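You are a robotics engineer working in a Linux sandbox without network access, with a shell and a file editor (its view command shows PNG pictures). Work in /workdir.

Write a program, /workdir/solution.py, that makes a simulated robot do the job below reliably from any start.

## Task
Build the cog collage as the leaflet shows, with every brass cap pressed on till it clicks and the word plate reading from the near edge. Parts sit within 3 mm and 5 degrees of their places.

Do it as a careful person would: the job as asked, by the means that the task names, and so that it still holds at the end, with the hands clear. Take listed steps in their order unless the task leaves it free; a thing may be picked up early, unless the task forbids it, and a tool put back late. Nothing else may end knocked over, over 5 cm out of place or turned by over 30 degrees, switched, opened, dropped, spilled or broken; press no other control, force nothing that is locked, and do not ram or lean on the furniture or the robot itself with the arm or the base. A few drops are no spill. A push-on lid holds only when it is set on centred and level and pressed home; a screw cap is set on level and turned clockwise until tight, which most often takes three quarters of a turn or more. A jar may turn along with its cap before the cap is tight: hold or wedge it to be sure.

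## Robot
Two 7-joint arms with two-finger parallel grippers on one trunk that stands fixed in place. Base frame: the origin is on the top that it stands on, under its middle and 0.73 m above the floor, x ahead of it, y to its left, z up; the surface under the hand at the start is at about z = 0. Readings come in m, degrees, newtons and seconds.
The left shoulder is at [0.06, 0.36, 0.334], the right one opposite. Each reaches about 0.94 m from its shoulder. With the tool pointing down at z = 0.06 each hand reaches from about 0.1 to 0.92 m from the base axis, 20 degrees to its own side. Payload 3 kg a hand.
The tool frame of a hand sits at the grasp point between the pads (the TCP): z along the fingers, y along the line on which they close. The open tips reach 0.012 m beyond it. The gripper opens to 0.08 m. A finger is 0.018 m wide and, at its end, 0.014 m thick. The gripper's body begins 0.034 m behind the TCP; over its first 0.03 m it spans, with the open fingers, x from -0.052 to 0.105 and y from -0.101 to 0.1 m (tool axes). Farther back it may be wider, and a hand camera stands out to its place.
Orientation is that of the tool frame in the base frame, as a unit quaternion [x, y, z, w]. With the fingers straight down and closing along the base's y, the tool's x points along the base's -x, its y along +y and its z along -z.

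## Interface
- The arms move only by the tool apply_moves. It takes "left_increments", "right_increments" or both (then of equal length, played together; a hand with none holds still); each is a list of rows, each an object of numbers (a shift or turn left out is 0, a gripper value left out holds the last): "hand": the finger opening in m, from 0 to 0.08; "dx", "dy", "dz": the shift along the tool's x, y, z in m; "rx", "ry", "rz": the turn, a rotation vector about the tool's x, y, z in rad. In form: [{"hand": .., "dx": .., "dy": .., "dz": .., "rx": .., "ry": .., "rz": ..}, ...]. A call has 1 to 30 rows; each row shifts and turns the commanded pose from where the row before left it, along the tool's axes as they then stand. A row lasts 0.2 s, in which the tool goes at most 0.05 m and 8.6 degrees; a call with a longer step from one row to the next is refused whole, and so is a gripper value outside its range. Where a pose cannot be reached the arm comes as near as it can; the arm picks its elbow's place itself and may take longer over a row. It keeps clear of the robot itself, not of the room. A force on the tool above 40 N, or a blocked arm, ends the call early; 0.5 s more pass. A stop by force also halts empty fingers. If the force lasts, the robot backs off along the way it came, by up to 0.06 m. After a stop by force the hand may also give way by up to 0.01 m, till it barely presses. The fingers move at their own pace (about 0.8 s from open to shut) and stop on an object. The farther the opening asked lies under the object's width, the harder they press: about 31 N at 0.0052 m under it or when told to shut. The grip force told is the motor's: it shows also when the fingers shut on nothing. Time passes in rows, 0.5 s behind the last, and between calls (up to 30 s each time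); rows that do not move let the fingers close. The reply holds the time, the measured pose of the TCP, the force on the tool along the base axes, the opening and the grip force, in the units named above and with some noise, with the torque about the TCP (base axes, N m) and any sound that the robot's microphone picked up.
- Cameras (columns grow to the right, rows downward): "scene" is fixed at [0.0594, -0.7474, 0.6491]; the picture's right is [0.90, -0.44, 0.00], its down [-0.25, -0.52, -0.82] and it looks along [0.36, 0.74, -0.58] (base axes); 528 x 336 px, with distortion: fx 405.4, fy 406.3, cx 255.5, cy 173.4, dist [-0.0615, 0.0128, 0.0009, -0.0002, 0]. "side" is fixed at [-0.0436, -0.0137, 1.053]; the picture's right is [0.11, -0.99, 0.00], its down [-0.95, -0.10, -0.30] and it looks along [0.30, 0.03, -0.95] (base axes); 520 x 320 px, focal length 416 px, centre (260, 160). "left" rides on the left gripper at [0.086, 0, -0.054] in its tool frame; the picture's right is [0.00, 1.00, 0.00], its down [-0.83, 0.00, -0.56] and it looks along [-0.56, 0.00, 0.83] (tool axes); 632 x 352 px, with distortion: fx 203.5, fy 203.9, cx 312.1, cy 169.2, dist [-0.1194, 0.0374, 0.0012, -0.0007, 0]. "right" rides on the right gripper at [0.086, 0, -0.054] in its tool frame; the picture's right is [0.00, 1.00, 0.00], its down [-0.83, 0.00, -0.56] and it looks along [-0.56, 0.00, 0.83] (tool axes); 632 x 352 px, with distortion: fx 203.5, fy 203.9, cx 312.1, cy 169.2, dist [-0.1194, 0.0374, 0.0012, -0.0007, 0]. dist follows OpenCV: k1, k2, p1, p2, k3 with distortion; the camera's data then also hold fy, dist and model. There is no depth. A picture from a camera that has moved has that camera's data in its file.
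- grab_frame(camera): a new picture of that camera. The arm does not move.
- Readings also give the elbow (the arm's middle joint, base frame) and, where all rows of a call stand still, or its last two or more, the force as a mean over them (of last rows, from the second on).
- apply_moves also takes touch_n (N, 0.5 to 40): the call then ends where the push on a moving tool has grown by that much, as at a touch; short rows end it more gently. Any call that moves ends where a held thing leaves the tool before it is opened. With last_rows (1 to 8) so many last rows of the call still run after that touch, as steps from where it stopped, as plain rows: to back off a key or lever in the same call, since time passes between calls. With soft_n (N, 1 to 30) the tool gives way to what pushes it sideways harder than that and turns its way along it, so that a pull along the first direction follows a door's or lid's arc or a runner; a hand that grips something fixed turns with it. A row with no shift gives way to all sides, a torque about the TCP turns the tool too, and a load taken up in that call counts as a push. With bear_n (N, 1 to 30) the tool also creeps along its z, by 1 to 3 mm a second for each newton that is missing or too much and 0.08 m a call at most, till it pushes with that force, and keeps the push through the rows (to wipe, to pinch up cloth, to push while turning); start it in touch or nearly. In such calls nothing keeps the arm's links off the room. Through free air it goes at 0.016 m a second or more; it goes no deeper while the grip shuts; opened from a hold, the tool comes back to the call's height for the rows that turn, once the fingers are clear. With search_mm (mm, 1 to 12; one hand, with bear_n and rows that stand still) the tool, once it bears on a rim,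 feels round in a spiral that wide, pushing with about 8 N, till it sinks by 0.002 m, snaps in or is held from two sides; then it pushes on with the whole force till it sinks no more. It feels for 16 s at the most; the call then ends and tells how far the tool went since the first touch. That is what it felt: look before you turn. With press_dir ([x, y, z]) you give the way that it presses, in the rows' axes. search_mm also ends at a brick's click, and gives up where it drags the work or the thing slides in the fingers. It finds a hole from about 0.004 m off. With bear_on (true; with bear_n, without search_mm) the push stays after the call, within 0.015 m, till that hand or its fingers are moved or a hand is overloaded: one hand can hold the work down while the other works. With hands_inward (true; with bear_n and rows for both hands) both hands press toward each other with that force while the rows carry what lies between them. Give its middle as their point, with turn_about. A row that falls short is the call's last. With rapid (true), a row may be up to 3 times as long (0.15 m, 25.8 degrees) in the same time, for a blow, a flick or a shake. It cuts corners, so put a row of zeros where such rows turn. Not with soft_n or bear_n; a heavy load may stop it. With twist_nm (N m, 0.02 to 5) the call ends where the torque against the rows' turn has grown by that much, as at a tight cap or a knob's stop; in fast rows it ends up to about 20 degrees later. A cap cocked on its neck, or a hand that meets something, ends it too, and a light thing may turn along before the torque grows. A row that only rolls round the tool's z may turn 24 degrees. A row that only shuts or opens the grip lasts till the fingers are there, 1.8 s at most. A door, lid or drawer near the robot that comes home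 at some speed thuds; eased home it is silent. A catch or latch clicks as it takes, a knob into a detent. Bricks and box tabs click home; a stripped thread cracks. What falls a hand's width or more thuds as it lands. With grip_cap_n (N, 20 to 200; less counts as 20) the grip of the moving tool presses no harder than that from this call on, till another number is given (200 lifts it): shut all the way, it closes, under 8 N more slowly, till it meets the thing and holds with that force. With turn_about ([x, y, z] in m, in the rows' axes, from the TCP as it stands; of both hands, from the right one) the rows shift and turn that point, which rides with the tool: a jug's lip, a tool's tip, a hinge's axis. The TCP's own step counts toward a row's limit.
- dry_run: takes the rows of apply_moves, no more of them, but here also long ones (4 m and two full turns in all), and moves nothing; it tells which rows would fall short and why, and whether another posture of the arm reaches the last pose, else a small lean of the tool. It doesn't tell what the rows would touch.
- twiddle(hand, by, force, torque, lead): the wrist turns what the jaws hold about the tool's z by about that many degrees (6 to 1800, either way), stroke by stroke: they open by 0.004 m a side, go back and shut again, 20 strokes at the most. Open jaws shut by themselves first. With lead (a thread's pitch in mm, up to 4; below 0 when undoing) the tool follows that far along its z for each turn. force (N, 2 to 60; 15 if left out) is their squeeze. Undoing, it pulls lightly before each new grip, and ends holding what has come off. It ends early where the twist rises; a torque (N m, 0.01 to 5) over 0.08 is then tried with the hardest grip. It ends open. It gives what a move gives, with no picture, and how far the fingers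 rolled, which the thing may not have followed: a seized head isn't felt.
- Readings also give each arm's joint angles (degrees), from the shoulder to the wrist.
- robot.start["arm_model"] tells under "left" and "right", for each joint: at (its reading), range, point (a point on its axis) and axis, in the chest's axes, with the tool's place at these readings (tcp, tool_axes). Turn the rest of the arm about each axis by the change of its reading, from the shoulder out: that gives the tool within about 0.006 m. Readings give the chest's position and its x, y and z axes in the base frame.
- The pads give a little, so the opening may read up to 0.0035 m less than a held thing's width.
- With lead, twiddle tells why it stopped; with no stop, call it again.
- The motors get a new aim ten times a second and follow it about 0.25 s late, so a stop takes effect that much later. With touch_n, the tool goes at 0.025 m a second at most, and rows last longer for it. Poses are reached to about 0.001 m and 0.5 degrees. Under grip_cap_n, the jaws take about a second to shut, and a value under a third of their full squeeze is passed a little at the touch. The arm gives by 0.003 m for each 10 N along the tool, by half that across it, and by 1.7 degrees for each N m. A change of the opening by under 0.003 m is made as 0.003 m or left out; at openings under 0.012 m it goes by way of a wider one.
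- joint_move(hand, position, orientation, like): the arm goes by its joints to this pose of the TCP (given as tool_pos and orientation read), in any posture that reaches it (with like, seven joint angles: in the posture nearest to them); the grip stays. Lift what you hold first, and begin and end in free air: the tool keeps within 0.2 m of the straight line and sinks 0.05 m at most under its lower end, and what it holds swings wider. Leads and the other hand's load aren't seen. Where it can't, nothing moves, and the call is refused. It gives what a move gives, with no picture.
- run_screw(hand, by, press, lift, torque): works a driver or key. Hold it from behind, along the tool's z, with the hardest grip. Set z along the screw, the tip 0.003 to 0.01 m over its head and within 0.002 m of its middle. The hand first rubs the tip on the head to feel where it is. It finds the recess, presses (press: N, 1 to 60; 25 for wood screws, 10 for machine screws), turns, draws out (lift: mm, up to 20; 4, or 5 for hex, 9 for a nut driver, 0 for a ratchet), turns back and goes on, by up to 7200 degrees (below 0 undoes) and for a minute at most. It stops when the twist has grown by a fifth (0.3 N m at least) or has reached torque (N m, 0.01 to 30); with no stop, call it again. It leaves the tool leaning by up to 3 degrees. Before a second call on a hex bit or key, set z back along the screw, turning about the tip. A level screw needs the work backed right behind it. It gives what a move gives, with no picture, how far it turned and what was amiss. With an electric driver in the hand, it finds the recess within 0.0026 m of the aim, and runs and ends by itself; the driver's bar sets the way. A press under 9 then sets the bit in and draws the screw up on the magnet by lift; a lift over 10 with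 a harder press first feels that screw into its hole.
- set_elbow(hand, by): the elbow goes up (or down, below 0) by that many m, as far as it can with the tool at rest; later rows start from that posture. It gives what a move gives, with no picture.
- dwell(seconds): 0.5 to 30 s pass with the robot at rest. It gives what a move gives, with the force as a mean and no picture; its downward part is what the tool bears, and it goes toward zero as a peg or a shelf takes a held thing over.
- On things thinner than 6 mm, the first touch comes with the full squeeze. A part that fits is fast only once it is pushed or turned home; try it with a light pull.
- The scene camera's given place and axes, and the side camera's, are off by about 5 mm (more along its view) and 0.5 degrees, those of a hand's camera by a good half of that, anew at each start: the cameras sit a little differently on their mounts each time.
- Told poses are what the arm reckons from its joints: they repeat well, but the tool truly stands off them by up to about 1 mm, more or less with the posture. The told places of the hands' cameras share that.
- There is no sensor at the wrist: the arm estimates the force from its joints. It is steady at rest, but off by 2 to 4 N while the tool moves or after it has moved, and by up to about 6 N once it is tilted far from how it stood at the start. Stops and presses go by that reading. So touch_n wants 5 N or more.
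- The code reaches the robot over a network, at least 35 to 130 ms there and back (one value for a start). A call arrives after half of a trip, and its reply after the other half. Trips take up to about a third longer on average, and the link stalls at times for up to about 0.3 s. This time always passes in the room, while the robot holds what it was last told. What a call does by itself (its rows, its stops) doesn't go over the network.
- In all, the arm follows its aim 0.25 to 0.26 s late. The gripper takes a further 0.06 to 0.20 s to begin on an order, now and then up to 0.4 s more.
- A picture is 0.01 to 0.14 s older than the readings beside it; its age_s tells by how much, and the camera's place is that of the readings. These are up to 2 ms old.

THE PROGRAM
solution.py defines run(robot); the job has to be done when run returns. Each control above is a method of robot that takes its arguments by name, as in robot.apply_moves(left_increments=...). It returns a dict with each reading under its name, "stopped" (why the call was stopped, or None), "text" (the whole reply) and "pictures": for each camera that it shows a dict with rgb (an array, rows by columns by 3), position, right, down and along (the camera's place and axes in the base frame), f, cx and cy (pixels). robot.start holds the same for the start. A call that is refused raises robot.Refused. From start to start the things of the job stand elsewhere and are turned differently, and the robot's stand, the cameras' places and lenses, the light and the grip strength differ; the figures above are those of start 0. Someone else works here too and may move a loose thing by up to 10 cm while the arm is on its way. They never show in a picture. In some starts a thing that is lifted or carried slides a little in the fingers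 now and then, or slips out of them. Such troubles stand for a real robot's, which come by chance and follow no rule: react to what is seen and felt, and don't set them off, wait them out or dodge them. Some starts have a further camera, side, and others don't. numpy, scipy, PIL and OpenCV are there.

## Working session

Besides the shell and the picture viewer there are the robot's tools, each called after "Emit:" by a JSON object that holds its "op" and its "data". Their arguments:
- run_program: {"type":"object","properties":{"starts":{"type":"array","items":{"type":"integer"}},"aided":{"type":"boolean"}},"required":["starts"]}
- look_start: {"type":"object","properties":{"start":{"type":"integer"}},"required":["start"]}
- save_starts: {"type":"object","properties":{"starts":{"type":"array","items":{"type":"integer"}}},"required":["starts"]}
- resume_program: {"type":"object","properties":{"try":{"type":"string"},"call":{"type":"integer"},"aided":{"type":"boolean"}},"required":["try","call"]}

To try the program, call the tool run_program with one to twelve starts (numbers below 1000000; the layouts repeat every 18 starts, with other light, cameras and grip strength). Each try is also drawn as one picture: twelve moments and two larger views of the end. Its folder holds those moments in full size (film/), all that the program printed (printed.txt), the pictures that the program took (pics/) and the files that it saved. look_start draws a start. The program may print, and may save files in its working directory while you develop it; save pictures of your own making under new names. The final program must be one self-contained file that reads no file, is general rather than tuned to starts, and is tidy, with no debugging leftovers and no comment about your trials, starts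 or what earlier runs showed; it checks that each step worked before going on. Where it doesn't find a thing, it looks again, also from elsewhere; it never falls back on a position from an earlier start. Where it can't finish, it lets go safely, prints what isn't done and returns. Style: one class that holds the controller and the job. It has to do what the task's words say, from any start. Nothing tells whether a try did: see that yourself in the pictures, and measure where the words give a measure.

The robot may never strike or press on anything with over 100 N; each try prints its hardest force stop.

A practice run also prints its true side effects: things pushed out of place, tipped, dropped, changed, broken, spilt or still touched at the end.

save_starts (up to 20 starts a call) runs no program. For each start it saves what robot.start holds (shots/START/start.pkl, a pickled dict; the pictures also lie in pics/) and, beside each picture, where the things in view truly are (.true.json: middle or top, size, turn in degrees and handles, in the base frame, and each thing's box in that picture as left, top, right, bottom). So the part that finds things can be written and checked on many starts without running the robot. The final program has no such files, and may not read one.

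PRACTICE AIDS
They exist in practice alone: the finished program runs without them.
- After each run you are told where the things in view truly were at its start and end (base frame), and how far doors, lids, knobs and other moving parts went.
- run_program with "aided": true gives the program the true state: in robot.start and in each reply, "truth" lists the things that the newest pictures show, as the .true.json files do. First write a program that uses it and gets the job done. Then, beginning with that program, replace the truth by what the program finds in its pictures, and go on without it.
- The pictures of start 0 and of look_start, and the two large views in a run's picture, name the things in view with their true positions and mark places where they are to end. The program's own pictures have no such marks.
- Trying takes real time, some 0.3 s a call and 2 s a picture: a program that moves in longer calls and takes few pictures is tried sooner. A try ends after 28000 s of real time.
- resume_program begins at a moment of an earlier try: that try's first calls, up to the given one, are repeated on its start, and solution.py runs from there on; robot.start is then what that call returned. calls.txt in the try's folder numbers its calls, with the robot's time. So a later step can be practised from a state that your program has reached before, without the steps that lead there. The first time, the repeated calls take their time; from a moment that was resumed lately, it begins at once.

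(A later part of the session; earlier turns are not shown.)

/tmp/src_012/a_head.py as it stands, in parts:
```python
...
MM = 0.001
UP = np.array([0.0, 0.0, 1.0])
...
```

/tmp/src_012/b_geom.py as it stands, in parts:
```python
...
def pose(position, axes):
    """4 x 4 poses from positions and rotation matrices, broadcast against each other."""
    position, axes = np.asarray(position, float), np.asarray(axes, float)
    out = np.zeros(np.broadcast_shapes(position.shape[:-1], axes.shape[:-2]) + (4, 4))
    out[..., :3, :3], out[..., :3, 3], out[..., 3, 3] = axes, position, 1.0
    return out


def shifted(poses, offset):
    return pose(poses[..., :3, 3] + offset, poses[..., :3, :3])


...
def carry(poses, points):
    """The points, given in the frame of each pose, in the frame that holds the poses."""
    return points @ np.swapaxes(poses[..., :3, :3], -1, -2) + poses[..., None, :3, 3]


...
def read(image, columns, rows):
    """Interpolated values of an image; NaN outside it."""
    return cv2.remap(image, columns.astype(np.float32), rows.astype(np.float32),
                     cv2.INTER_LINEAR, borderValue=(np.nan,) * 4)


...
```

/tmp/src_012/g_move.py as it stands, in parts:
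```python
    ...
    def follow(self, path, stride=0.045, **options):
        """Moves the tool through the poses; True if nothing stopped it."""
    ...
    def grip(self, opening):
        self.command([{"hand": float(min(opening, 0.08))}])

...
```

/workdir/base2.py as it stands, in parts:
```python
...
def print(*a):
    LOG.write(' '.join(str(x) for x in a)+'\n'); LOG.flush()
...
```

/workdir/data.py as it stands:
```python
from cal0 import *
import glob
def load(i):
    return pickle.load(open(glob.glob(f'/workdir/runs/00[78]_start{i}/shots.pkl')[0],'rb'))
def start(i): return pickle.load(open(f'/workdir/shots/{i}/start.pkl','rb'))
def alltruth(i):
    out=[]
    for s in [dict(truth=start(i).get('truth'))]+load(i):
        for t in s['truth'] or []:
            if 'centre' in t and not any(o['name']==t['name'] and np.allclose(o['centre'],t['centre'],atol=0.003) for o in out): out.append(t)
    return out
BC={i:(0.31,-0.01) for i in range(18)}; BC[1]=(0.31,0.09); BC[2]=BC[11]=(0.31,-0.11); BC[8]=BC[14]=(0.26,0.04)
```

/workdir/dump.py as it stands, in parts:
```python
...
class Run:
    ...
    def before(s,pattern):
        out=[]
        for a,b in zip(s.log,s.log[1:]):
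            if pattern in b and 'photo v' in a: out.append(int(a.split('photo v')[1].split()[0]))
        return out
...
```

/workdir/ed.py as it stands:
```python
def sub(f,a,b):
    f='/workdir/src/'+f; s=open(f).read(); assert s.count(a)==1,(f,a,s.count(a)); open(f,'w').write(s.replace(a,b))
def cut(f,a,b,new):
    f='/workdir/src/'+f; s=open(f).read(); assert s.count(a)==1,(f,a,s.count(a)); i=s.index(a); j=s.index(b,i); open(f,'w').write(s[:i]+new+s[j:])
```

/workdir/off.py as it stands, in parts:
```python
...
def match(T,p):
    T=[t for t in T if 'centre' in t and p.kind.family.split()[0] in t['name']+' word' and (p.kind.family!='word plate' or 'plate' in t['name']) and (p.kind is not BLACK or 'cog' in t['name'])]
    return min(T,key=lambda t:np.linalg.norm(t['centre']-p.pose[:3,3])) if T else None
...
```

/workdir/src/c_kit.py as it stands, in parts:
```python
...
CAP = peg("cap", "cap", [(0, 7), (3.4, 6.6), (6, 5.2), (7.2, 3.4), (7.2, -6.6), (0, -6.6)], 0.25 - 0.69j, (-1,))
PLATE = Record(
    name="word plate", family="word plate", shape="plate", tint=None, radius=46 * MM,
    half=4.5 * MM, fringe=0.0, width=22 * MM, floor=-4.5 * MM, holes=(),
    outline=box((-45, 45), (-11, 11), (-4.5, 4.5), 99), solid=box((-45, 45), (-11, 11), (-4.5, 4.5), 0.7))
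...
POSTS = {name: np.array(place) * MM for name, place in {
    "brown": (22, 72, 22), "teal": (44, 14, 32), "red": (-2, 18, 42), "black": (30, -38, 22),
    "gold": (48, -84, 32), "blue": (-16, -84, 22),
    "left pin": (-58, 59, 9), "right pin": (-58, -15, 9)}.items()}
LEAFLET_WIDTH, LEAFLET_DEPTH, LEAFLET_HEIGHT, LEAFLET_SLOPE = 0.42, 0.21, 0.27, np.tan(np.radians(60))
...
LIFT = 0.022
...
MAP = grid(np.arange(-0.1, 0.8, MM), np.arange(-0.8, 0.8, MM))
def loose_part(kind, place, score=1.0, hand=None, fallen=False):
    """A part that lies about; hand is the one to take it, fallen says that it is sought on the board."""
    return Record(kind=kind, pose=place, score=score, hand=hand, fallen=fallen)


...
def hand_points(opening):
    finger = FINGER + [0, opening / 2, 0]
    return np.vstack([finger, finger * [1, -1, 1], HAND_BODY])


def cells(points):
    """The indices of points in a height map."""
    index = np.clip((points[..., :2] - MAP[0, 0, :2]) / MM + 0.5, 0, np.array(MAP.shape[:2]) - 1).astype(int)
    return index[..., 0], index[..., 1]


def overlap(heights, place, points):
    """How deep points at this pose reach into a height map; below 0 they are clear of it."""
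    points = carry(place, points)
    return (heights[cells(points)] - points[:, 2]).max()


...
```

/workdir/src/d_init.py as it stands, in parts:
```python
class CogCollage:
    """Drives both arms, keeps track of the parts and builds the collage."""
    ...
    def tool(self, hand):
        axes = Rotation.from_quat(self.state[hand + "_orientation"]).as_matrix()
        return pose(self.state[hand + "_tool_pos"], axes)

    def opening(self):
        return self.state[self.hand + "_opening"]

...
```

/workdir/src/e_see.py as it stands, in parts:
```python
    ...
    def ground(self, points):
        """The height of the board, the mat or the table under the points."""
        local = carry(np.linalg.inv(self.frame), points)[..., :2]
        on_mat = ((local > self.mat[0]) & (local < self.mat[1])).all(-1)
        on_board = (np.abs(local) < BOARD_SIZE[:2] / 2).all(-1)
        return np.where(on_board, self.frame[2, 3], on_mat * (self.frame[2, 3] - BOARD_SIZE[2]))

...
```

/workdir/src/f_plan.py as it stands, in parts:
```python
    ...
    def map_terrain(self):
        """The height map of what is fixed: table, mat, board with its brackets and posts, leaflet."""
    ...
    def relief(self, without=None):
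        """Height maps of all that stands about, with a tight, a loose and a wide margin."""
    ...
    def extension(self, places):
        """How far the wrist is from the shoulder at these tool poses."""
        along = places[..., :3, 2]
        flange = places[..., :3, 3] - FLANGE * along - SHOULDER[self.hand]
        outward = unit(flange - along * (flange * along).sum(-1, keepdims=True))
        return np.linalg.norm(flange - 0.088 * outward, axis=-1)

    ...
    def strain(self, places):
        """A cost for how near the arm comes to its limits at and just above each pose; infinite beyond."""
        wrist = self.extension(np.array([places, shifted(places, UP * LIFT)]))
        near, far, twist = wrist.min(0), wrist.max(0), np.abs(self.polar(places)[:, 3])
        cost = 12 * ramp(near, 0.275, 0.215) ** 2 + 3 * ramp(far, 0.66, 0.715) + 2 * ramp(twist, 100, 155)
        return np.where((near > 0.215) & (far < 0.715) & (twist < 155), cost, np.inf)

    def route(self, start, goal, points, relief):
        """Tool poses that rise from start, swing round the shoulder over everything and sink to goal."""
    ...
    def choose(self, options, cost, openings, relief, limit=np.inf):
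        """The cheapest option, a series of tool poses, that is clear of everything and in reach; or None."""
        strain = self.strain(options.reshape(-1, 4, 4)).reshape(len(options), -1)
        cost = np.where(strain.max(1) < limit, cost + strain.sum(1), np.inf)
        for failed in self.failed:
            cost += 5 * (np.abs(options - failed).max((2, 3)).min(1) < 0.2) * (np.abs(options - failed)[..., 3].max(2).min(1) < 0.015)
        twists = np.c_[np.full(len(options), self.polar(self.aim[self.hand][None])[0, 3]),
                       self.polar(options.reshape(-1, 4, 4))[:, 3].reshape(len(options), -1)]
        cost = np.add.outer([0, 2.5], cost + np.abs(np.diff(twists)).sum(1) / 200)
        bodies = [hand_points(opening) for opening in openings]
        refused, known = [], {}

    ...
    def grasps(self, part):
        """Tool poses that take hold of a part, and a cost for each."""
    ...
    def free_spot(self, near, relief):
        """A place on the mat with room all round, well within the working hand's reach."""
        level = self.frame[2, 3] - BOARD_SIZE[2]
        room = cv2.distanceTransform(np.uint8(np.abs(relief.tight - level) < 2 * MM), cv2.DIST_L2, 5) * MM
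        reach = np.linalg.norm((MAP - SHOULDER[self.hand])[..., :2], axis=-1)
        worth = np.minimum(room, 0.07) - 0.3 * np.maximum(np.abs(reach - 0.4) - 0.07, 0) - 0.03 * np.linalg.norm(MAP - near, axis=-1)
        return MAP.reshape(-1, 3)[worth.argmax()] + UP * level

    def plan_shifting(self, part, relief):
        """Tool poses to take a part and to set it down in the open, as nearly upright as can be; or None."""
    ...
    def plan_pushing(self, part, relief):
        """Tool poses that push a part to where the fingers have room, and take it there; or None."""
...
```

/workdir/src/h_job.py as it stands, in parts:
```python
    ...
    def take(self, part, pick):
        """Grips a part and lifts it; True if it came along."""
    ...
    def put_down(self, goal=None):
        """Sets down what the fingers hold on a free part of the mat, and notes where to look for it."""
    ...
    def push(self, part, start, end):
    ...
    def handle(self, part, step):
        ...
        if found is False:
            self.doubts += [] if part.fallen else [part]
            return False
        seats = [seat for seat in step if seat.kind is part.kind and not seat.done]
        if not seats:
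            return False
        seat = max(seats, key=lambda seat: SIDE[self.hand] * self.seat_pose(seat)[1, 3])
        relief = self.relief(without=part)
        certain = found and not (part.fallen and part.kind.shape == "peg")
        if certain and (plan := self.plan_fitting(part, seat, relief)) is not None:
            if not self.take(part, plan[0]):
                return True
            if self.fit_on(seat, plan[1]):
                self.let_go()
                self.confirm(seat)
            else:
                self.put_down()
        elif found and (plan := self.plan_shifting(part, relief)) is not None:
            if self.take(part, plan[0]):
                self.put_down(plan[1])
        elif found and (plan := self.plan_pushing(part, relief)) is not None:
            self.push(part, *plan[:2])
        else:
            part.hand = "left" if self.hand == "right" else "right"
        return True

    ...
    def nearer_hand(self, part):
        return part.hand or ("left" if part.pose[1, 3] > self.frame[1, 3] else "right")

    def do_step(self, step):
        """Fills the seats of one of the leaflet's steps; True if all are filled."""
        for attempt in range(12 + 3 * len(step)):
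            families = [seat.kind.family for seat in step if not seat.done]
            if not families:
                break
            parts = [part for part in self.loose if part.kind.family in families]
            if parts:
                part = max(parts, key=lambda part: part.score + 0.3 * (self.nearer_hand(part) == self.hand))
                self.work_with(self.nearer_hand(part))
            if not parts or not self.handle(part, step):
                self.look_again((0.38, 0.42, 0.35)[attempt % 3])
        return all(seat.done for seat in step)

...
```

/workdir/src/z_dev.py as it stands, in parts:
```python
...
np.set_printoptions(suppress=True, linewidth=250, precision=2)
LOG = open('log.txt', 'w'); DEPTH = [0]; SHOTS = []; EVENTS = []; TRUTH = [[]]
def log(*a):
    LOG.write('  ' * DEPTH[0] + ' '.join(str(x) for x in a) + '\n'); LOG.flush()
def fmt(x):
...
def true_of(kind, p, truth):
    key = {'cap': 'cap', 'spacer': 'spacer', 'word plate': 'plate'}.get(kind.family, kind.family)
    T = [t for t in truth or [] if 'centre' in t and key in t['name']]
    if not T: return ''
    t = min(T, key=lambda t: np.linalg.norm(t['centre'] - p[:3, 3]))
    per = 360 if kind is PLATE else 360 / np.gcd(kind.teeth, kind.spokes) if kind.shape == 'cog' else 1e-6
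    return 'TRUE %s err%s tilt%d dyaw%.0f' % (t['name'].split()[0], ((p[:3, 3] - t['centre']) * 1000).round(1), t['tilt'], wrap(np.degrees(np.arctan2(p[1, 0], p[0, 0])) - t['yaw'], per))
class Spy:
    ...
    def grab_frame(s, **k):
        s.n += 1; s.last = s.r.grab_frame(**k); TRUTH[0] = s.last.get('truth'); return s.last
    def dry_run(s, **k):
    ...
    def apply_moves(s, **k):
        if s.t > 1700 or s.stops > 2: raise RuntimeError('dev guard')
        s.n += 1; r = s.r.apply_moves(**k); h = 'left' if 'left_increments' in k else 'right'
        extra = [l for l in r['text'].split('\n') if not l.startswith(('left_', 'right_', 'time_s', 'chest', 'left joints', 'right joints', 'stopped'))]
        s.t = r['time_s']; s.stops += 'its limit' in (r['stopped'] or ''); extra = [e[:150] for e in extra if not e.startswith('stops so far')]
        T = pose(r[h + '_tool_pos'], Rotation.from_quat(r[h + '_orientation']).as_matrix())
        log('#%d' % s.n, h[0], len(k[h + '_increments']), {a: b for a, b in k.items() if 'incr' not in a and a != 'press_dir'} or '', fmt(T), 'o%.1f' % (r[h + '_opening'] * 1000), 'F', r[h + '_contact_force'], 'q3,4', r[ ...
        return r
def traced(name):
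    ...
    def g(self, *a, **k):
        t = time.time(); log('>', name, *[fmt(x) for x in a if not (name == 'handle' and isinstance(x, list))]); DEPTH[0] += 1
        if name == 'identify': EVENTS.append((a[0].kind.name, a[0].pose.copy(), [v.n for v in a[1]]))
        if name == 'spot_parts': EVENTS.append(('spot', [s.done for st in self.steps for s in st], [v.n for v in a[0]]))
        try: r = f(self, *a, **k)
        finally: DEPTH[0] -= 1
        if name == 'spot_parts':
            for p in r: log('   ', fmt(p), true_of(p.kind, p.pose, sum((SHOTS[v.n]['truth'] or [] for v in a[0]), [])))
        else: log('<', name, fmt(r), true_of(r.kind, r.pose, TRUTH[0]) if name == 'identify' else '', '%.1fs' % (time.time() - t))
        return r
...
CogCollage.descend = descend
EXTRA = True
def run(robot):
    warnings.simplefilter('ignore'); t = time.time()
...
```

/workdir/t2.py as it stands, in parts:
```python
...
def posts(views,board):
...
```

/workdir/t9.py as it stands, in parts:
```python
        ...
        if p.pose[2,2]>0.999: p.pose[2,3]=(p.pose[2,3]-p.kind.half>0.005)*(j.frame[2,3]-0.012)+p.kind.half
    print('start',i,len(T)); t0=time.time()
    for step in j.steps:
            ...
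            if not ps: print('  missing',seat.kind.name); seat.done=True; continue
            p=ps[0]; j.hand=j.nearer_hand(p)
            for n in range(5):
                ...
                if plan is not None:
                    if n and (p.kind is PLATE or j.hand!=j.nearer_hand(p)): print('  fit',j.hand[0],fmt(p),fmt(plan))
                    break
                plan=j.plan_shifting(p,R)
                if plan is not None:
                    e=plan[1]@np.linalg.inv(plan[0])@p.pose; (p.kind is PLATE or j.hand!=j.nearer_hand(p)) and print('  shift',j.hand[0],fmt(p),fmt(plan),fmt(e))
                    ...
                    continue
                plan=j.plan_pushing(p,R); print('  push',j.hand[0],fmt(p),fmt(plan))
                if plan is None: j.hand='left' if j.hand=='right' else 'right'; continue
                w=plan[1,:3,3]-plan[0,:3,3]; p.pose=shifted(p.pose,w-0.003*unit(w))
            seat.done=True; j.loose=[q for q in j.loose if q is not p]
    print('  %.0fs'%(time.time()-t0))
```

```bash
cd /workdir && cat > t10.py <<'EOF'
import glob,sys,os
os.chdir('/tmp'); sys.path.insert(0,'/workdir')
exec(''.join(open(f).read() for f in sorted(glob.glob('/workdir/src/[a-z]_*.py'))))
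import data, kin
warnings.simplefilter('ignore')
class Kin:
    class Refused(Exception): pass
    def __init__(s,st): s.start=st
i=5
j=CogCollage(Kin(data.start(i)))
j.board,j.mount,j.bare,j.mat,j.grey=pickle.load(open(f'/tmp/su{i}.pkl','rb')); j.frame=j.board['right']; j.mat=np.array([[-.114,-.399],[.194,.399]]); j.map_terrain()
p=loose_part(CAP,pose([.172,.376,.007],np.eye(3))); j.hand='left'; R=j.relief(p)
picks,cost=j.grasps(p); body=hand_points(p.kind.width+.008)
ov=np.array([overlap(R.tight,q,body) for q in picks]); w=j.extension(np.array([picks,shifted(picks,UP*LIFT)]))
idx=np.where(ov<0)[0]; idx=idx[np.argsort(-w[1][idx])][:5]
for k in idx: print(fmt(picks[k]),(w[:,k]*1e3).round(),ov[k].round(4))
idx=np.where(w[1]>0.215)[0]; idx=idx[np.argsort(ov[idx])][:8]
for k in idx:
    P=carry(picks[k],body); b=(R.tight[cells(P)]-P[:,2]).argmax(); print(' ok:',fmt(picks[k]),(w[:,k]*1e3).round(),ov[k].round(4),(body[b]*1e3).round(),(P[b]*1e3).round())
EOF
OMP_NUM_THREADS=1 python t10.py; python - <<'EOF'
import cv2,glob,numpy as np
f=sorted(glob.glob('/workdir/runs/012_start32/film/*')); print(len(f),f[0])
a=[cv2.imread(x) for x in f[:12]]
s=[cv2.imread('/workdir/shots/%d/pics/000_scene.png'%i) for i in (5,13)]
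cv2.imwrite('/workdir/v/a.png',np.hstack([cv2.resize(s[0][20:220,270:490],None,fx=3,fy=3,interpolation=cv2.INTER_CUBIC),cv2.resize(s[1][20:220,0:220],None,fx=3,fy=3,interpolation=cv2.INTER_CUBIC)]))
EOF
```

```text
T(176.8 378.8 20.1|30 52 0) [251. 242.] -0.0007
T(176.8 378.8 21.9|30 52 0) [250. 241.] -0.0025
T(179.2 377.9 17.1|-165 -25 0) [158. 146.] -0.0014
T(179.5 376.0 17.1|180 -25 0) [158. 146.] -0.0014
T(179.2 377.9 18.6|-165 -25 0) [157. 145.] -0.0029
 ok: T(176.8 378.8 21.9|30 52 0) [250. 241.] -0.0025 [-10. -29.  -0.] [197. 356.  14.]
 ok: T(176.8 378.8 20.1|30 52 0) [251. 242.] -0.0007 [-10. -29.  -0.] [197. 356.  12.]
 ok: T(175.9 379.9 21.9|45 52 0) [242. 232.] 0.0003 [ -9. -28.   5.] [197. 362.  12.]
 ok: T(180.7 381.0 21.9|30 52 0) [254. 245.] 0.0003 [ -9. -28.   5.] [196. 358.  12.]
 ok: T(176.8 378.8 18.4|30 52 0) [252. 242.] 0.001 [-10. -29.  -0.] [197. 356.  11.]
 ok: T(172.5 376.9 21.9|60 52 0) [226. 216.] 0.0017 [ -9. -27.   7.] [196. 363.  10.]
 ok: T(180.7 381.0 20.1|30 52 0) [255. 246.] 0.0021 [ -9. -28.   5.] [196. 358.  10.]
 ok: T(175.9 379.9 20.1|45 52 0) [243. 233.] 0.0021 [ -9. -28.   5.] [197. 362.  10.]
12 /workdir/runs/012_start32/film/00_0s.png
```

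View /workdir/v/a.png

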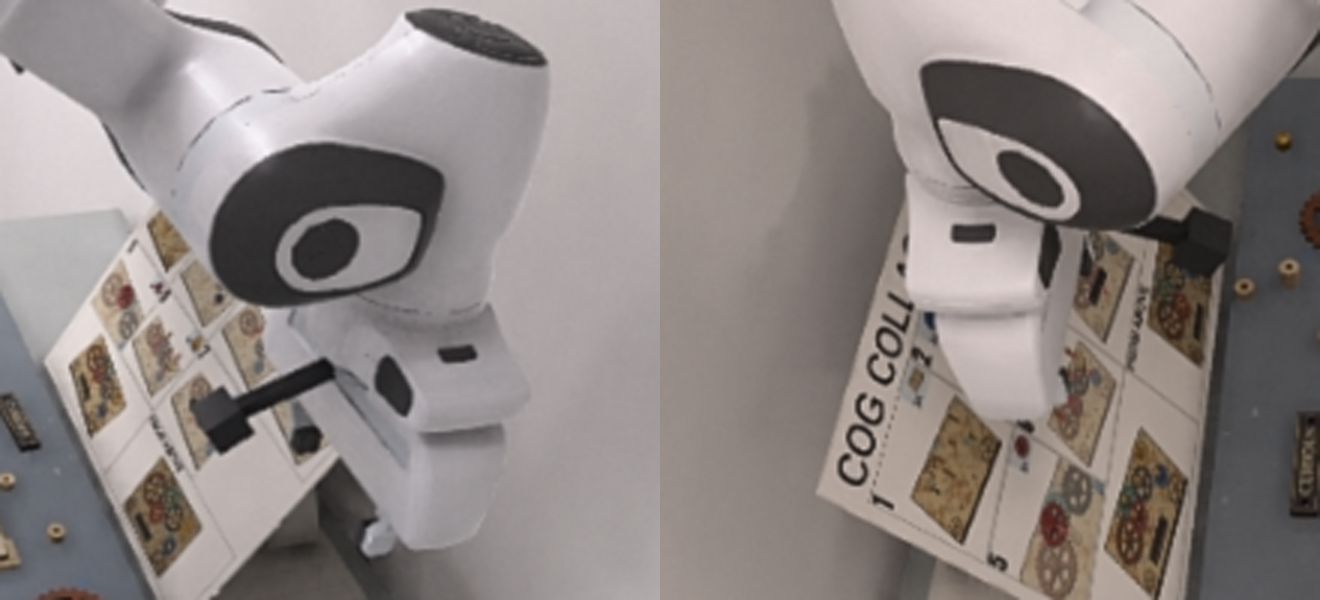

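```bash
cd /workdir && python - <<'EOF'
from ed import *
sub('f_plan.py','cost = np.where(strain.max(1) < limit,','cost = np.where(strain[:, 0] < limit,')
sub('h_job.py','''        elif found and (plan := self.plan_shifting(part, relief)) is not None:
            if self.take(part, plan[0]):
                self.put_down(plan[1])
        elif found and (plan := self.plan_pushing(part, relief)) is not None:
            self.push(part, *plan[:2])
        else:
''','''        elif awkward and (plan := self.plan_shifting(part, relief)) is not None:
            if self.take(part, plan[0]):
                self.put_down(plan[1])
        elif awkward and (plan := self.plan_pushing(part, relief)) is not None:
            self.push(part, *plan[:2])
        else:
            part.score -= 0.4
''')
sub('h_job.py','''        certain = found and not (part.fallen and part.kind.shape == "peg")
''','''        certain = found and not (part.fallen and part.kind.shape == "peg")
        middle = part.pose[:3, 3]
        awkward = found and (part.pose[2, 2] < 0.99 or np.linalg.norm(self.free_spot(middle, relief) - middle) > 0.025)
''')
s=open('t9.py').read()
s=s.replace("p=ps[0]; j.hand","p=max(ps,key=lambda p:p.pose[0,3]); j.hand")
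s=s.replace("plan=j.plan_shifting(p,R)\n","awk=p.pose[2,2]<0.99 or np.linalg.norm(j.free_spot(p.pose[:3,3],R)-p.pose[:3,3])>0.025\n                plan=j.plan_shifting(p,R) if awk else None\n")
s=s.replace("plan=j.plan_pushing(p,R);","plan=j.plan_pushing(p,R) if awk else None;")
s=s.replace("(p.kind is PLATE or j.hand!=j.nearer_hand(p))","(j.hand!=j.nearer_hand(p))").replace("print('  push',j.hand[0],fmt(p),fmt(plan))","plan is None and print('  none',j.hand[0],fmt(p))")
s=s.replace("            seat.done=True; j.loose","            else: print('  FAILED',fmt(p))\n            seat.done=True; j.loose").replace("print('start',i,len(T))","print('start',i,end=' ')")
open('t9.py','w').write(s)
EOF
(OMP_NUM_THREADS=1 python t9.py 0 1 2 3 4 5 6 7 8 > o1.txt 2>&1 & OMP_NUM_THREADS=1 python t9.py 9 10 11 12 13 14 15 16 17 > o2.txt 2>&1; wait); cat o1.txt o2.txt | cut -c1-150
```

```text
start 0   10s
start 1   none l word plateP(436.0 290.0 15.5|yaw-120 tilt0) s1.0
  shift r word plateP(436.0 290.0 15.5|yaw-120 tilt0) s1.0 [T(431.0 281.3 25.0|60 0 0) T(436.0 -118.0 26.0|90 0 0)] P(436.0 -108.0 16.5|yaw-90 tilt0)
  14s
start 2   11s
start 3   11s
start 4   10s
start 5   16s
start 6   9s
start 7   11s
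start 8   21s
start 9   14s
start 10   10s
start 11   10s
start 12   12s
start 13   7s
start 14   11s
start 15   13s
start 16   18s
start 17   13s
```

```bash
cd /workdir && python - <<'EOF'
from ed import *
cut('f_plan.py','        worth = np.minimum(room','        return MAP.reshape','''        behind = np.maximum(MAP[..., 0] - self.leaflet_back + LEAFLET_DEPTH + 0.11, 0)
        worth = np.minimum(room, 0.07) - 0.3 * np.maximum(np.abs(reach - 0.4) - 0.07, 0) - 0.15 * behind
        worth -= 0.03 * np.linalg.norm(MAP - near, axis=-1)
''')
sub('z_dev.py','EXTRA = True\n','''EXTRA = False; DROP = 1.0; GUARD = 4200
_fit_on = CogCollage.fit_on; RNG = [None]
def fit_on(self, seat, put):
    if RNG[0] is None: RNG[0] = np.random.default_rng(int(self.frame[0, 3] * 1e7) % 10000)
    rng = RNG[0]
    if DROP and not getattr(seat, 'dropped', 0) and rng.random() < DROP:
        seat.dropped = 1
        goal = shifted(put, UP * (POSTS[seat.posts[0]][2] - seat.level + 5 * MM))
        path = self.route(self.aim[self.hand], goal, np.vstack([hand_points(self.opening()), carry(self.held.pose, self.held.kind.solid[::7])]), self.relief())
        ok = [i for i, p in enumerate(path[:-1]) if self.ground(p[None, :3, 3])[0] > self.frame[2, 3] - MM]
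        i = rng.choice(ok); path = path[:i + 1]
        path[-1] = shifted(path[-1], [*rng.normal(0, 0.004, 2), 0])
        if self.follow(path):
            log('DROP', fmt(self.tool(self.hand))); self.grip(self.opening() + 0.012); self.grip(0)
        return False
    return _fit_on(self, seat, put)
CogCollage.fit_on = fit_on
if DROP:
    _do_step = CogCollage.do_step
    def do_step(self, step):
        for seat in step: seat.kind = seat.kind
        if not _do_step(self, step): log('STEP FAILED')
        return True
    CogCollage.do_step = do_step
''')
sub('z_dev.py','s.t > 1700','s.t > GUARD')
sub('z_dev.py',"if name == 'identify': EVENTS.append((a[0].kind.name, a[0].pose.copy(), [v.n for v in a[1]]))","if name == 'identify': EVENTS.append((a[0].kind.name, a[0].pose.copy(), [v.n for v in a[1]]))\n        if name == 'spot_fallen': EVENTS.append(('fallen', a[0].name, [v.n for v in a[1]], [v.before.n for v in a[1]]))")
sub('z_dev.py',"if name == 'identify' else ''","if name in ('identify', 'spot_fallen') and r else ''")
sub('z_dev.py',"    T = [t for t in truth or [] if 'centre' in t and key in t['name']]","    T = [t for t in (truth or []) + sum((s['truth'] or [] for s in SHOTS[-3:][::-1] if s['call'] > CALL[0] - 14), []) * (not any(key in t['name'] for t in truth or [])) if 'centre' in t and key in t['name']]")
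sub('z_dev.py',"TRUTH = [[]]","TRUTH = [[]]; CALL = [0]")
sub('z_dev.py',"TRUTH[0] = s.last.get('truth');","TRUTH[0] = s.last.get('truth'); CALL[0] = s.n;")
sub('h_job.py','range(12 + 3 * len(step))','range(10 + 5 * len(step))')
EOF
OMP_NUM_THREADS=1 python t9.py 1 8; ./mk.sh
```

```text
start 1   none l word plateP(394.0 296.0 15.5|yaw-120 tilt0) s1.0
  fit r word plateP(394.0 296.0 15.5|yaw-120 tilt0) s1.0 [T(409.0 322.0 28.2|60 0 0) T(252.0 142.2 40.7|90 0 0)]
  10s
start 8   14s
1403 solution.py
```

Emit:
{"op": "run_program", "data": {"starts": [5,13], "aided": true}}

```text
start 5: the program ran to its end; ended at 4201 s after 2891 calls; force stops 0; side effects: plq word is still touched; picture: runs/013_start5/film.png
truly, at the start (base frame, m): brown cog middle [0.429, -0.221, 0.018], turned -175.0 degrees; black cog middle [0.228, 0.199, 0.018], turned -32.0 degrees; blue cog middle [0.32, 0.289, 0.018], turned 153.0 degrees; teal cog middle [0.243, -0.24, 0.018], turned -75.0 degrees; short cog spacer middle [0.447, -0.113, 0.016], turned -8.0 degrees; gold cog middle [0.43, 0.19, 0.018], turned 42.0 degrees; short cog spacer middle [0.419, -0.032, 0.016], turned -71.0 degrees; red cog middle [0.31, -0.371, 0.018], turned -169.0 degrees; tall cog spacer middle [0.496, -0.435, 0.008], turned -178.0 degrees; black word plate middle [0.455, 0.06, 0.016], turned -86.0 degrees; brass post cap middle [0.172, 0.376, 0.007], turned 4.0 degrees; brass post cap middle [0.252, 0.33, 0.018], turned -93.0 degrees; brass post cap middle [0.305, 0.35, 0.018], turned -90.0 degrees; brass post cap middle [0.415, -0.348, 0.018], turned 44.0 degrees; brass post cap middle [0.393, -0.392, 0.018], turned -163.0 degrees; brass post cap middle [0.475, -0.381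, 0.018], turned -146.0 degrees
truly, at the end (base frame, m): brown cog middle [0.332, 0.062, 0.03], turned -151.0 degrees; black cog middle [0.339, -0.048, 0.03], turned -18.0 degrees; blue cog middle [0.294, -0.094, 0.03], turned 120.0 degrees; teal cog middle [0.354, 0.003, 0.04], turned -91.0 degrees; gold cog middle [0.358, -0.094, 0.04], turned 0.0 degrees; red cog middle [0.308, 0.008, 0.045], turned -92.0 degrees; tall cog spacer middle [0.318, -0.006, 0.031], turned 25.0 degrees; black word plate middle [0.252, 0.011, 0.054], turned -90.0 degrees; brass post cap middle [0.172, 0.376, 0.007], turned 4.0 degrees; brass post cap middle [0.332, 0.062, 0.045], turned -124.0 degrees; brass post cap middle [0.308, 0.008, 0.065], turned 159.0 degrees; brass post cap middle [0.34, -0.048, 0.045], turned 48.0 degrees; brass post cap middle [0.358, -0.094, 0.055], turned -131.0 degrees; brass post cap middle [0.294, -0.094, 0.045], turned 62.0 degrees; cog collage board middle [0.31, -0.01, 0.038], turned -90.0 degrees; collage project board middle [0.35, -0.01, 0.009], turned -90.0 degrees
  if not self.follow([goal], 0.025):
           ~~~~~~~~~~~^^^^^^^^^^^^^^^
  File "solution.py", line 935, in follow
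    arrived = self.command(self.rows(stretch), **options)
  File "solution.py", line 924, in command
    self.state = self.robot.apply_moves(**{self.hand + "_increments": rows}, **options)
                 ~~~~~~~~~~~~~~~~~~~~~~^^^^^^^^^^^^^^^^^^^^^^^^^^^^^^^^^^^^^^^^^^^^^^^^
  File "solution.py", line 1333, in apply_moves
    if s.t > GUARD or s.stops > 2: raise RuntimeError('dev guard')
                                   ^^^^^^^^^^^^^^^^^^^^^^^^^^^^^^^
RuntimeError: dev guard

real 4302s cpu 688s sim 4201s calls 2891 pics 533

start 13: the program ran to its end; ended at 4085 s after 2509 calls; force stops 0; side effects: none; picture: runs/013_start13/film.png
truly, at the start (base frame, m): brown cog middle [0.41, -0.225, 0.018], turned -90.0 degrees; black cog middle [0.28, 0.195, 0.018], turned -73.0 degrees; blue cog middle [0.367, 0.273, 0.018], turned -6.0 degrees; teal cog middle [0.204, -0.245, 0.018], turned 175.0 degrees; short cog spacer middle [0.493, -0.142, 0.016], turned 103.0 degrees; gold cog middle [0.4, 0.195, 0.018], turned -22.0 degrees; short cog spacer middle [0.419, -0.092, 0.016], turned -180.0 degrees; red cog middle [0.32, -0.315, 0.018], turned -5.0 degrees; tall cog spacer middle [0.455, -0.155, 0.021], turned -90.0 degrees; black word plate middle [0.43, 0.029, 0.016], turned -91.0 degrees; brass post cap middle [0.154, 0.286, 0.007], turned 92.0 degrees; brass post cap middle [0.217, 0.217, 0.018], turned -89.0 degrees; brass post cap middle [0.321, 0.306, 0.018], turned 49.0 degrees; brass post cap middle [0.381, -0.313, 0.018], turned -142.0 degrees; brass post cap middle [0.378, -0.371, 0.018], turned -65.0 degrees; brass post cap middle [0.472, -0.317, 0.018], turned 128.0 degrees
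truly, at the end (base frame, m): brown cog middle [0.331, 0.062, 0.03], turned -23.0 degrees; black cog middle [0.34, -0.048, 0.03], turned -89.0 degrees; blue cog middle [0.294, -0.094, 0.03], turned -61.0 degrees; teal cog middle [0.354, 0.005, 0.039], turned -174.0 degrees; gold cog middle [0.358, -0.093, 0.04], turned -58.0 degrees; red cog middle [0.308, 0.009, 0.05], turned 84.0 degrees; tall cog spacer middle [0.308, 0.009, 0.033], turned -173.0 degrees; black word plate middle [0.264, 0.0, 0.032], turned -88.0 degrees; brass post cap middle [0.154, 0.286, 0.007], turned 92.0 degrees; brass post cap middle [0.332, 0.063, 0.045], turned -146.0 degrees; brass post cap middle [0.328, 0.03, 0.035], turned -37.0 degrees; brass post cap middle [0.358, -0.093, 0.055], turned -30.0 degrees; brass post cap middle [0.34, -0.047, 0.045], turned 9.0 degrees; brass post cap middle [0.294, -0.093, 0.045], turned 151.0 degrees; teal t-shirt middle [0.158, -0.688, 0.022], its own corners (two of the hem, then the upper outer ends) [[0.106, -0.695, 0.005], [0.125, -0.686, 0.002], [0.195, -0.745, 0.001], [0.073, -0.61, 0.001]], the middle of its top edge [0.206, -0.643, 0.002], 23% lying open
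Not done: the short spacer is not fitted (post: teal).
Not done: the tall spacer is not fitted (post: red).
Not done: the cap is not fitted (post: teal).
Not done: the cap is not fitted (post: red).
Not done: the word plate is not fitted (post: left pin, right pin).
real 3812s cpu 655s sim 4085s calls 2509 pics 537
```

```bash
cd /workdir; cat > rep2.py <<'EOF'
import sys,re
L=open(f'/workdir/runs/{sys.argv[1]}/log.txt').read().split('\n')
line='';out=[]
for i,l in enumerate(L,1):
    s=l.strip()
    m=re.search(r'err\[(.*?)\] tilt(\d+) dyaw(-?\d+)',s)
    e=m and 'e'+','.join('%.0f'%float(x) for x in m.group(1).split())+' t%s'%m.group(2)
    if s.startswith('> handle'): 
        nm=s[9:].split('P(')[0].replace(' cog','').replace(' spacer','').replace('word ','')
        out.append(line); line='%d %s:'%(i,nm); fallen=False
    elif s.startswith('DROP'): line+=' DROP'
    elif s.startswith('< spot_fallen'): fallen=True; line+=' spot'+(re.search(r' s([\d.]+)',s[14:].split(')')[-1]).group(1)+'(%s)'%(e or '?') if 'None' not in s[:20] else 'None')
    elif s.startswith('< identify') and (fallen or len(sys.argv)>4): line+=' id%s/T%s(%s)'%(re.search(r'\) s(-?[\d.]+)',s).group(1),re.search(r'tilt(\d+)\)',s).group(1),e); fallen=False
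    elif re.match(r'< (take|fit_on|inspect) (False|None)',s): line+=' '+s.split()[1]+'-'+s.split()[2][0]
    elif re.match(r'< fit_on True',s): line+=' FIT'
    elif re.match(r'< plan_(shifting|pushing)',s): line+=' '+s[7:11]+('-N' if 'None' in s else '')
    elif s.startswith('> look_again'): line+=' LOOK'
    elif 'left the tool' in s: line+=' SLIP'
    elif 'its limit' in s: line+=' FORCE'
    elif s.startswith('STEP'): line+=' STEPFAILED'
out.append(line)
a,b=(int(sys.argv[2]),int(sys.argv[3])) if len(sys.argv)>3 else (0,999)
print('\n'.join(out[a:b])); print(len(out))
EOF
python rep2.py 013_start5 | cut -c1-150
```

```text
Traceback (most recent call last):
  File "/workdir/rep2.py", line 13, in <module>
    elif s.startswith('< identify') and (fallen or len(sys.argv)>4): line+=' id%s/T%s(%s)'%(re.search(r'\) s(-?[\d.]+)',s).group(1),re.search(r'tilt(\d+)\)',s).group(1),e); fallen=False
                                                                                                                                    ^^^^^^^^^^^^^^^^^^^^^^^^^^^^^^^^^
AttributeError: 'NoneType' object has no attribute 'group'
```

```bash
cd /workdir && sed -i "s/re.search(r'tilt(\\\\d+)\\\\)',s).group(1)/(re.search(r'tilt(\\\\d+)\\\\)',s) or [0,'inv'])[1]/" rep2.py && python rep2.py 013_start5 | cut -c1-130
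```

```text
83 black: shif
125 black: DROP
156 black: spot0.64(e-4,2,-8 t21) id0.88/T21(e0,-1,-1 t21) FIT spot0.93(e1,-2,-6 t0) id0.94/T0(e0,-2,-0 t0)
208 blue: DROP
247 blue: spot0.91(e0,1,-6 t0) id0.91/T0(e-0,0,-0 t0) FIT spot0.83(e1,-3,-10 t0) id0.8/T0(e0,-1,-0 t0)
298 brown: DROP
339 brown: spot0.53(e0,-7,-18 t27) id0.79/T24(e-1,-0,0 t27) FIT spot0.95(e0,-0,-6 t0) id0.82/T0(e-0,-0,-0 t0)
390 short: DROP
429 short: spot0.54(e1,-3,-12 t0) id0.21/T26(e0,-4,-4 t0) inspect-F LOOK
479 short: FIT spot0.51(e-5,7,0 t0) id0.18/T68(e-3,9,0 t0)
528 short: shif
570 tall: DROP
603 tall: spot0.52(e-5,-12,-2 t90) id0.16/T89(e3,-8,-4 t90) inspect-F LOOK
653 short: spot0.52(e-5,-12,-2 t90) id0.16/T80(e-4,-10,-5 t90) inspect-F LOOK
712 short: spot0.49(e-5,-12,-2 t90) id0.16/T83(e-3,-11,-9 t90) DROP
760 short: spot0.67(e3,-1,4 t0) id0.35/T0(e1,-0,-0 t0) shif
796 short: FIT spot0.53(e29,-5,-12 t0) id0.2/T72(e28,-7,-12 t0)
842 short: spot0.26(e75,71,8 t0) id0.08/T50(e79,76,13 t0) inspect-F LOOK
905 short: spot0.31(e77,71,8 t0) id0.11/T45(e83,77,7 t0) inspect-F LOOK
962 short: spot0.28(e75,69,12 t0) id0.12/T90(e99,66,-10 t0) inspect-F LOOK
1019 short: spot0.43(e-31,35,0 t0) id0.23/T90(e-29,34,2 t0) inspect-F LOOK
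1084 short: spot0.32(e75,69,12 t0) id0.15/T90(e98,78,-10 t0) inspect-F LOOK
1142 short: spot0.33(e75,69,12 t0) id0.14/T47(e78,70,15 t0) inspect-F LOOK
1206 short: spot0.31(e77,71,8 t0) id0.05/T64(e74,68,24 t0) inspect-F LOOK
1263 short: spot0.28(e77,57,12 t0) id0.11/T73(e103,67,-13 t0) inspect-F LOOK
1328 short: spot0.21(e75,59,16 t0) id0.11/T90(e99,57,-10 t0) LOOK
1386 short: spot0.36(e75,69,16 t0) id0.18/T48(e93,69,-6 t0) inspect-F LOOK LOOK
1470 short: spot0.3(e75,69,12 t0) id0.06/T79(e82,75,12 t0) inspect-F LOOK LOOK LOOK
1589 short: spot0.24(e73,67,16 t0) id0.13/T50(e81,71,10 t0) inspect-F LOOK STEPFAILED
1652 gold: DROP
1686 gold: spot0.78(e1,-1,-4 t0) id0.7/T2(e-0,-0,-0 t0) FIT spot0.79(e2,-0,-4 t0) id0.71/T2(e0,-0,-0 t0)
1738 teal: shif
1781 teal: DROP
1815 teal: spot0.35(e-15,-4,-0 t39) id0.83/T39(e1,0,0 t39) FIT spot0.89(e0,1,-4 t0) id0.9/T2(e1,0,-1 t0)
1865 red: SLIP
1901 red: spot0.23(e-23,78,46 t0) id1.0/T0(e-1,-0,-0 t0) FIT spot0.91(e1,1,-4 t5) id0.87/T4(e0,0,-0 t5)
1951 red: spot0.91(e1,1,-4 t5) id0.87/T4(e0,0,0 t5) FIT spot0.91(e1,1,-4 t5) id0.87/T4(e0,0,-0 t5)
2001 red: spot0.9(e1,1,-4 t5) id0.87/T4(e0,0,-0 t5) FIT spot0.91(e1,1,-4 t5) id0.86/T4(e0,0,-0 t5)
2050 red: spot0.91(e1,1,-4 t5) id0.87/T4(e0,0,0 t5) FIT spot0.91(e1,-0,-4 t5) id0.87/T4(e0,-0,-0 t5)
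2099 red: spot0.91(e-1,-0,-4 t5) id0.88/T4(e0,-0,-0 t5) FIT spot0.91(e0,1,-4 t5) id0.86/T4(e1,0,-0 t5)
2148 red: spot0.91(e0,1,-4 t5) id0.87/T4(e1,0,-0 t5) FIT spot0.9(e0,-1,-4 t5) id0.87/T4(e1,-0,-0 t5)
2198 red: spot0.9(e0,-1,-4 t5) id0.87/T4(e1,-0,-0 t5) FIT spot0.9(e-1,1,-4 t5) id0.87/T6(e-0,0,-0 t5)
2247 red: spot0.9(e1,1,-4 t5) id0.86/T5(e-0,0,0 t5) FIT spot0.91(e1,-0,-4 t5) id0.86/T4(e0,-0,0 t5)
2298 red: spot0.92(e1,-0,-4 t5) id0.86/T4(e0,-1,-0 t5) FIT spot0.91(e0,-0,-4 t5) id0.86/T4(e1,-0,-0 t5)
2348 red: spot0.91(e0,-0,-4 t5) id0.87/T5(e1,-0,-1 t5) FIT spot0.92(e1,-0,-4 t5) id0.87/T4(e0,-0,-0 t5)
2397 red: spot0.91(e1,-0,-4 t5) id0.87/T5(e0,-1,-0 t5) FIT spot0.9(e0,1,-4 t5) id0.87/T5(e1,0,-0 t5)
2448 red: spot0.9(e0,-1,-4 t5) id0.87/T4(e1,-0,-0 t5) FIT spot0.91(e0,-0,-4 t5) id0.87/T5(e1,-0,-0 t5)
2499 red: spot0.91(e0,-0,-4 t5) id0.87/T5(e1,-0,-0 t5) FIT spot0.91(e0,1,-4 t5) id0.87/T4(e1,0,-0 t5)
2548 red: spot0.91(e0,1,-4 t5) id0.86/T5(e1,0,0 t5) FIT spot0.91(e1,-0,-4 t5) id0.87/T4(e0,-0,-0 t5) STEPFAILED
2598 cap: DROP
2632 cap: spot0.79(e-1,-0,2 t180) id0.49/T51(e-0,1,4 t180) shif
2671 cap: shif
2706 cap: shif SLIP
2742 cap: spot0.42(e-47,76,50 t180) id0.62/T0(e2,-4,-0 t180)
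2761 cap: inspect-F LOOK
2794 cap: shif
2828 cap: shif
2861 cap: FIT
2896 cap: DROP
2937 cap: spot0.9(e0,-1,-2 t0) id0.59/T0(e-0,-0,-0 t0) shif
2974 cap: FIT
3009 cap: DROP
3051 cap: spot1.0(e-2,-0,2 t0) id0.43/T0(e-0,-0,-0 t0) shif
3088 cap: FIT
3124 cap: shif-N push-N
3180 cap: shif
3212 cap: DROP
3244 cap: spot0.9(e0,-2,2 t180) id0.9/Tinv(e1,-0,-0 t180) shif
3279 cap: shif
3315 cap: FIT
3351 cap: DROP
3395 cap: spot0.92(e0,1,2 t0) id0.52/T8(e-0,-0,-0 t0) shif
3429 cap: FIT
3465 cap: shif-N push-N
3555 cap: shif-N push-N
3590 cap: inspect-N
3634 cap: shif-N push-N
3677 cap: shif-N push-N
3761 cap: shif-N push-N
3784 cap: shif-N push-N
3878 cap: shif-N push-N
3922 cap: shif-N push-N
4006 cap: shif-N push-N
4054 cap: inspect-N
4098 cap: shif-N push-N
4141 cap: inspect-N
4185 cap: shif-N push-N
4233 cap: shif-N push-N
4316 cap: shif-N push-N STEPFAILED
4359 plate: shif-N push
4385 plate: DROP
4416 plate: spot0.67(e-2,-1,4 t5) id0.78/T7(e-0,-1,-0 t5)
93
```

```bash
cd /workdir && python rep2.py 013_start13 | cut -c1-120 | awk '{k=$2 $NF; if (k==p && c++>1) next; if (k!=p) c=0; p=k; print}' | head -75
```

```text
83 black: DROP
123 black: spot0.83(e1,0,-5 t0) id0.85/T0(e0,1,-0 t0) FIT spot0.9(e1,0,-5 t0) id0.91/T0(e1,-0,-0 t0)
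174 blue: DROP
213 blue: spot0.88(e1,2,-5 t0) id0.84/T5(e1,1,-1 t0) FIT spot0.84(e-0,-1,-5 t0) id0.79/T0(e-0,1,-0 t0)
268 brown: DROP
309 brown: spot0.4(e-8,1,-15 t35) id0.69/T32(e-0,1,1 t35) FIT spot0.95(e0,0,-5 t0) id0.81/T0(e0,-0,-0 t0)
362 short: DROP
403 short: spot0.46(e-0,1,9 t0) id0.39/T0(e1,-1,-0 t0) shif
441 short: FIT spot0.45(e-0,5,-7 t0) id0.1/T63(e2,12,3 t0)
492 short: DROP
532 short: spot0.46(e-2,5,-11 t180) id0.17/T83(e2,5,-11 t180) inspect-F LOOK
580 short: DROP
613 tall: spot0.49(e-1,1,-16 t0) id0.27/T0(e1,-2,-0 t0) shif
649 tall: FIT spot0.68(e-24,33,-1 t180) id0.25/T0(e-26,33,-1 t180)
694 tall: spot0.67(e-24,33,-1 t180) id0.26/T0(e-26,33,-1 t180) shif take-F
726 tall: spot0.67(e-24,33,-1 t180) id0.26/T0(e-27,33,-1 t180) shif take-F
754 tall: spot0.69(e-24,33,-1 t180) id0.26/T0(e-26,33,-1 t180) shif take-F
812 tall: spot0.69(e-24,33,-1 t180) id0.24/T0(e-26,33,-1 t180) inspect-F LOOK
860 short: spot0.44(e12,-21,7 t180) id0.11/T34(e52,-21,-18 t180) inspect-F LOOK
925 short: spot0.43(e0,-13,19 t180) id0.06/T90(e-2,1,-3 t180) inspect-F LOOK
984 short: spot0.7(e-24,33,-1 t180) id0.3/T46(e-26,32,-0 t180) shif take-F
1015 short: spot0.33(e42,29,-17 t180) id0.09/T68(e48,19,-18 t180) inspect-F LOOK
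1071 short: spot0.68(e-24,35,-5 t180) id0.25/T90(e-25,31,-3 t180) inspect-F LOOK
1130 short: spot0.69(e-24,33,-1 t180) id0.28/T90(e-25,31,-3 t180) shif take-F
1158 short: spot0.54(e-28,98,-5 t180) id0.2/T78(e-27,96,-9 t180) inspect-F LOOK
1215 short: spot0.54(e14,92,-1 t180) id0.21/T78(e24,100,-8 t180) inspect-F LOOK
1273 short: spot0.55(e14,92,-1 t180) id0.21/T68(e13,87,-2 t180) inspect-F LOOK
1331 short: spot0.66(e-76,58,-10 t0) id0.29/T64(e-75,53,-9 t0) shif take-F
1359 short: spot0.66(e-76,58,-10 t0) id0.22/T73(e-74,64,-14 t0) inspect-F LOOK
1406 short: spot0.59(e14,92,-1 t180) id0.18/T90(e19,100,-3 t180) inspect-F LOOK STEPFAILED
1466 gold: DROP
1503 gold: spot0.8(e-1,-1,-6 t13) id0.85/T10(e-1,0,1 t13) FIT spot0.78(e0,-1,-4 t1) id0.7/T3(e0,1,-0 t1)
1557 teal: inspect-F LOOK
1608 teal: DROP
1642 teal: spot0.72(e1,1,-6 t12) id0.88/T14(e1,-0,0 t12) FIT spot0.86(e-1,0,-1 t6) id0.89/T5(e1,-0,0 t6)
1694 red: DROP
1734 red: spot0.8(e0,2,-4 t19) id0.89/T17(e1,-1,1 t19) FIT spot0.91(e-1,0,-0 t1) id0.89/T2(e0,1,1 t1)
1788 red: spot0.92(e1,0,-4 t1) id0.88/T2(e0,0,1 t1) FIT spot0.93(e0,0,-1 t0) id0.88/T0(e1,-0,1 t0)
1839 cap: DROP
1880 cap: spot0.78(e-0,-1,-1 t0) id0.5/T0(e-1,-0,-0 t0) shif
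1915 cap: FIT
1953 cap: DROP
1995 cap: spot0.98(e1,-3,-1 t90) id0.78/T86(e0,0,1 t90) shif
2033 cap: shif
2070 cap: FIT
2106 cap: DROP
2146 cap: spot0.93(e-0,2,-1 t0) id0.57/T0(e1,-1,-0 t0) shif
2183 cap: FIT
2222 cap: shif
2264 cap: DROP
2296 cap: spot0.91(e-2,-1,6 t180) id0.54/T45(e-0,-1,7 t180) shif
2332 cap: shif
2370 cap: shif
2402 cap: FIT
2437 cap: shif-N push-N
2487 cap: DROP
2519 cap: spot0.89(e1,0,10 t180) id0.54/Tinv(e1,2,5 t180) shif take-F
2548 capT(330.7 36.6 40.1|65 -32 8) s2.0: spot0.86(e-1,2,10 t180) id0.53/Tinv(e1,2,6 t180) shif take-F
2577 capT(330.9 34.7 40.9|34 -41 -12) s2.0: spot0.79(e0,2,10 t180) id0.45/Tinv(e0,1,3 t180) shif-N push-N
2601 capT(329.2 32.3 37.9|113 -6 13) s1.6: inspect-F LOOK
2630 cap: shif-N push-N
2672 cap: spot0.78(e0,2,10 t180) id0.42/T65(e0,1,7 t180) shif take-F
2701 cap: spot0.68(e3,3,6 t180) id0.36/T92(e0,1,4 t180) shif-N push-N
2723 cap: inspect-N
2771 cap: inspect-F LOOK
2801 cap: shif-N push-N
2843 cap: spot0.71(e1,3,10 t180) id0.34/T93(e0,1,3 t180) shif-N push-N
2865 cap: shif-N push-N
2940 cap: inspect-F LOOK
2969 cap: shif-N push-N
3011 cap: spot0.69(e3,3,6 t180) id0.33/T94(e0,0,4 t180) shif-N push-N
3034 cap: shif-N push-N
3134 cap: inspect-F LOOK
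3163 cap: shif-N push-N
```

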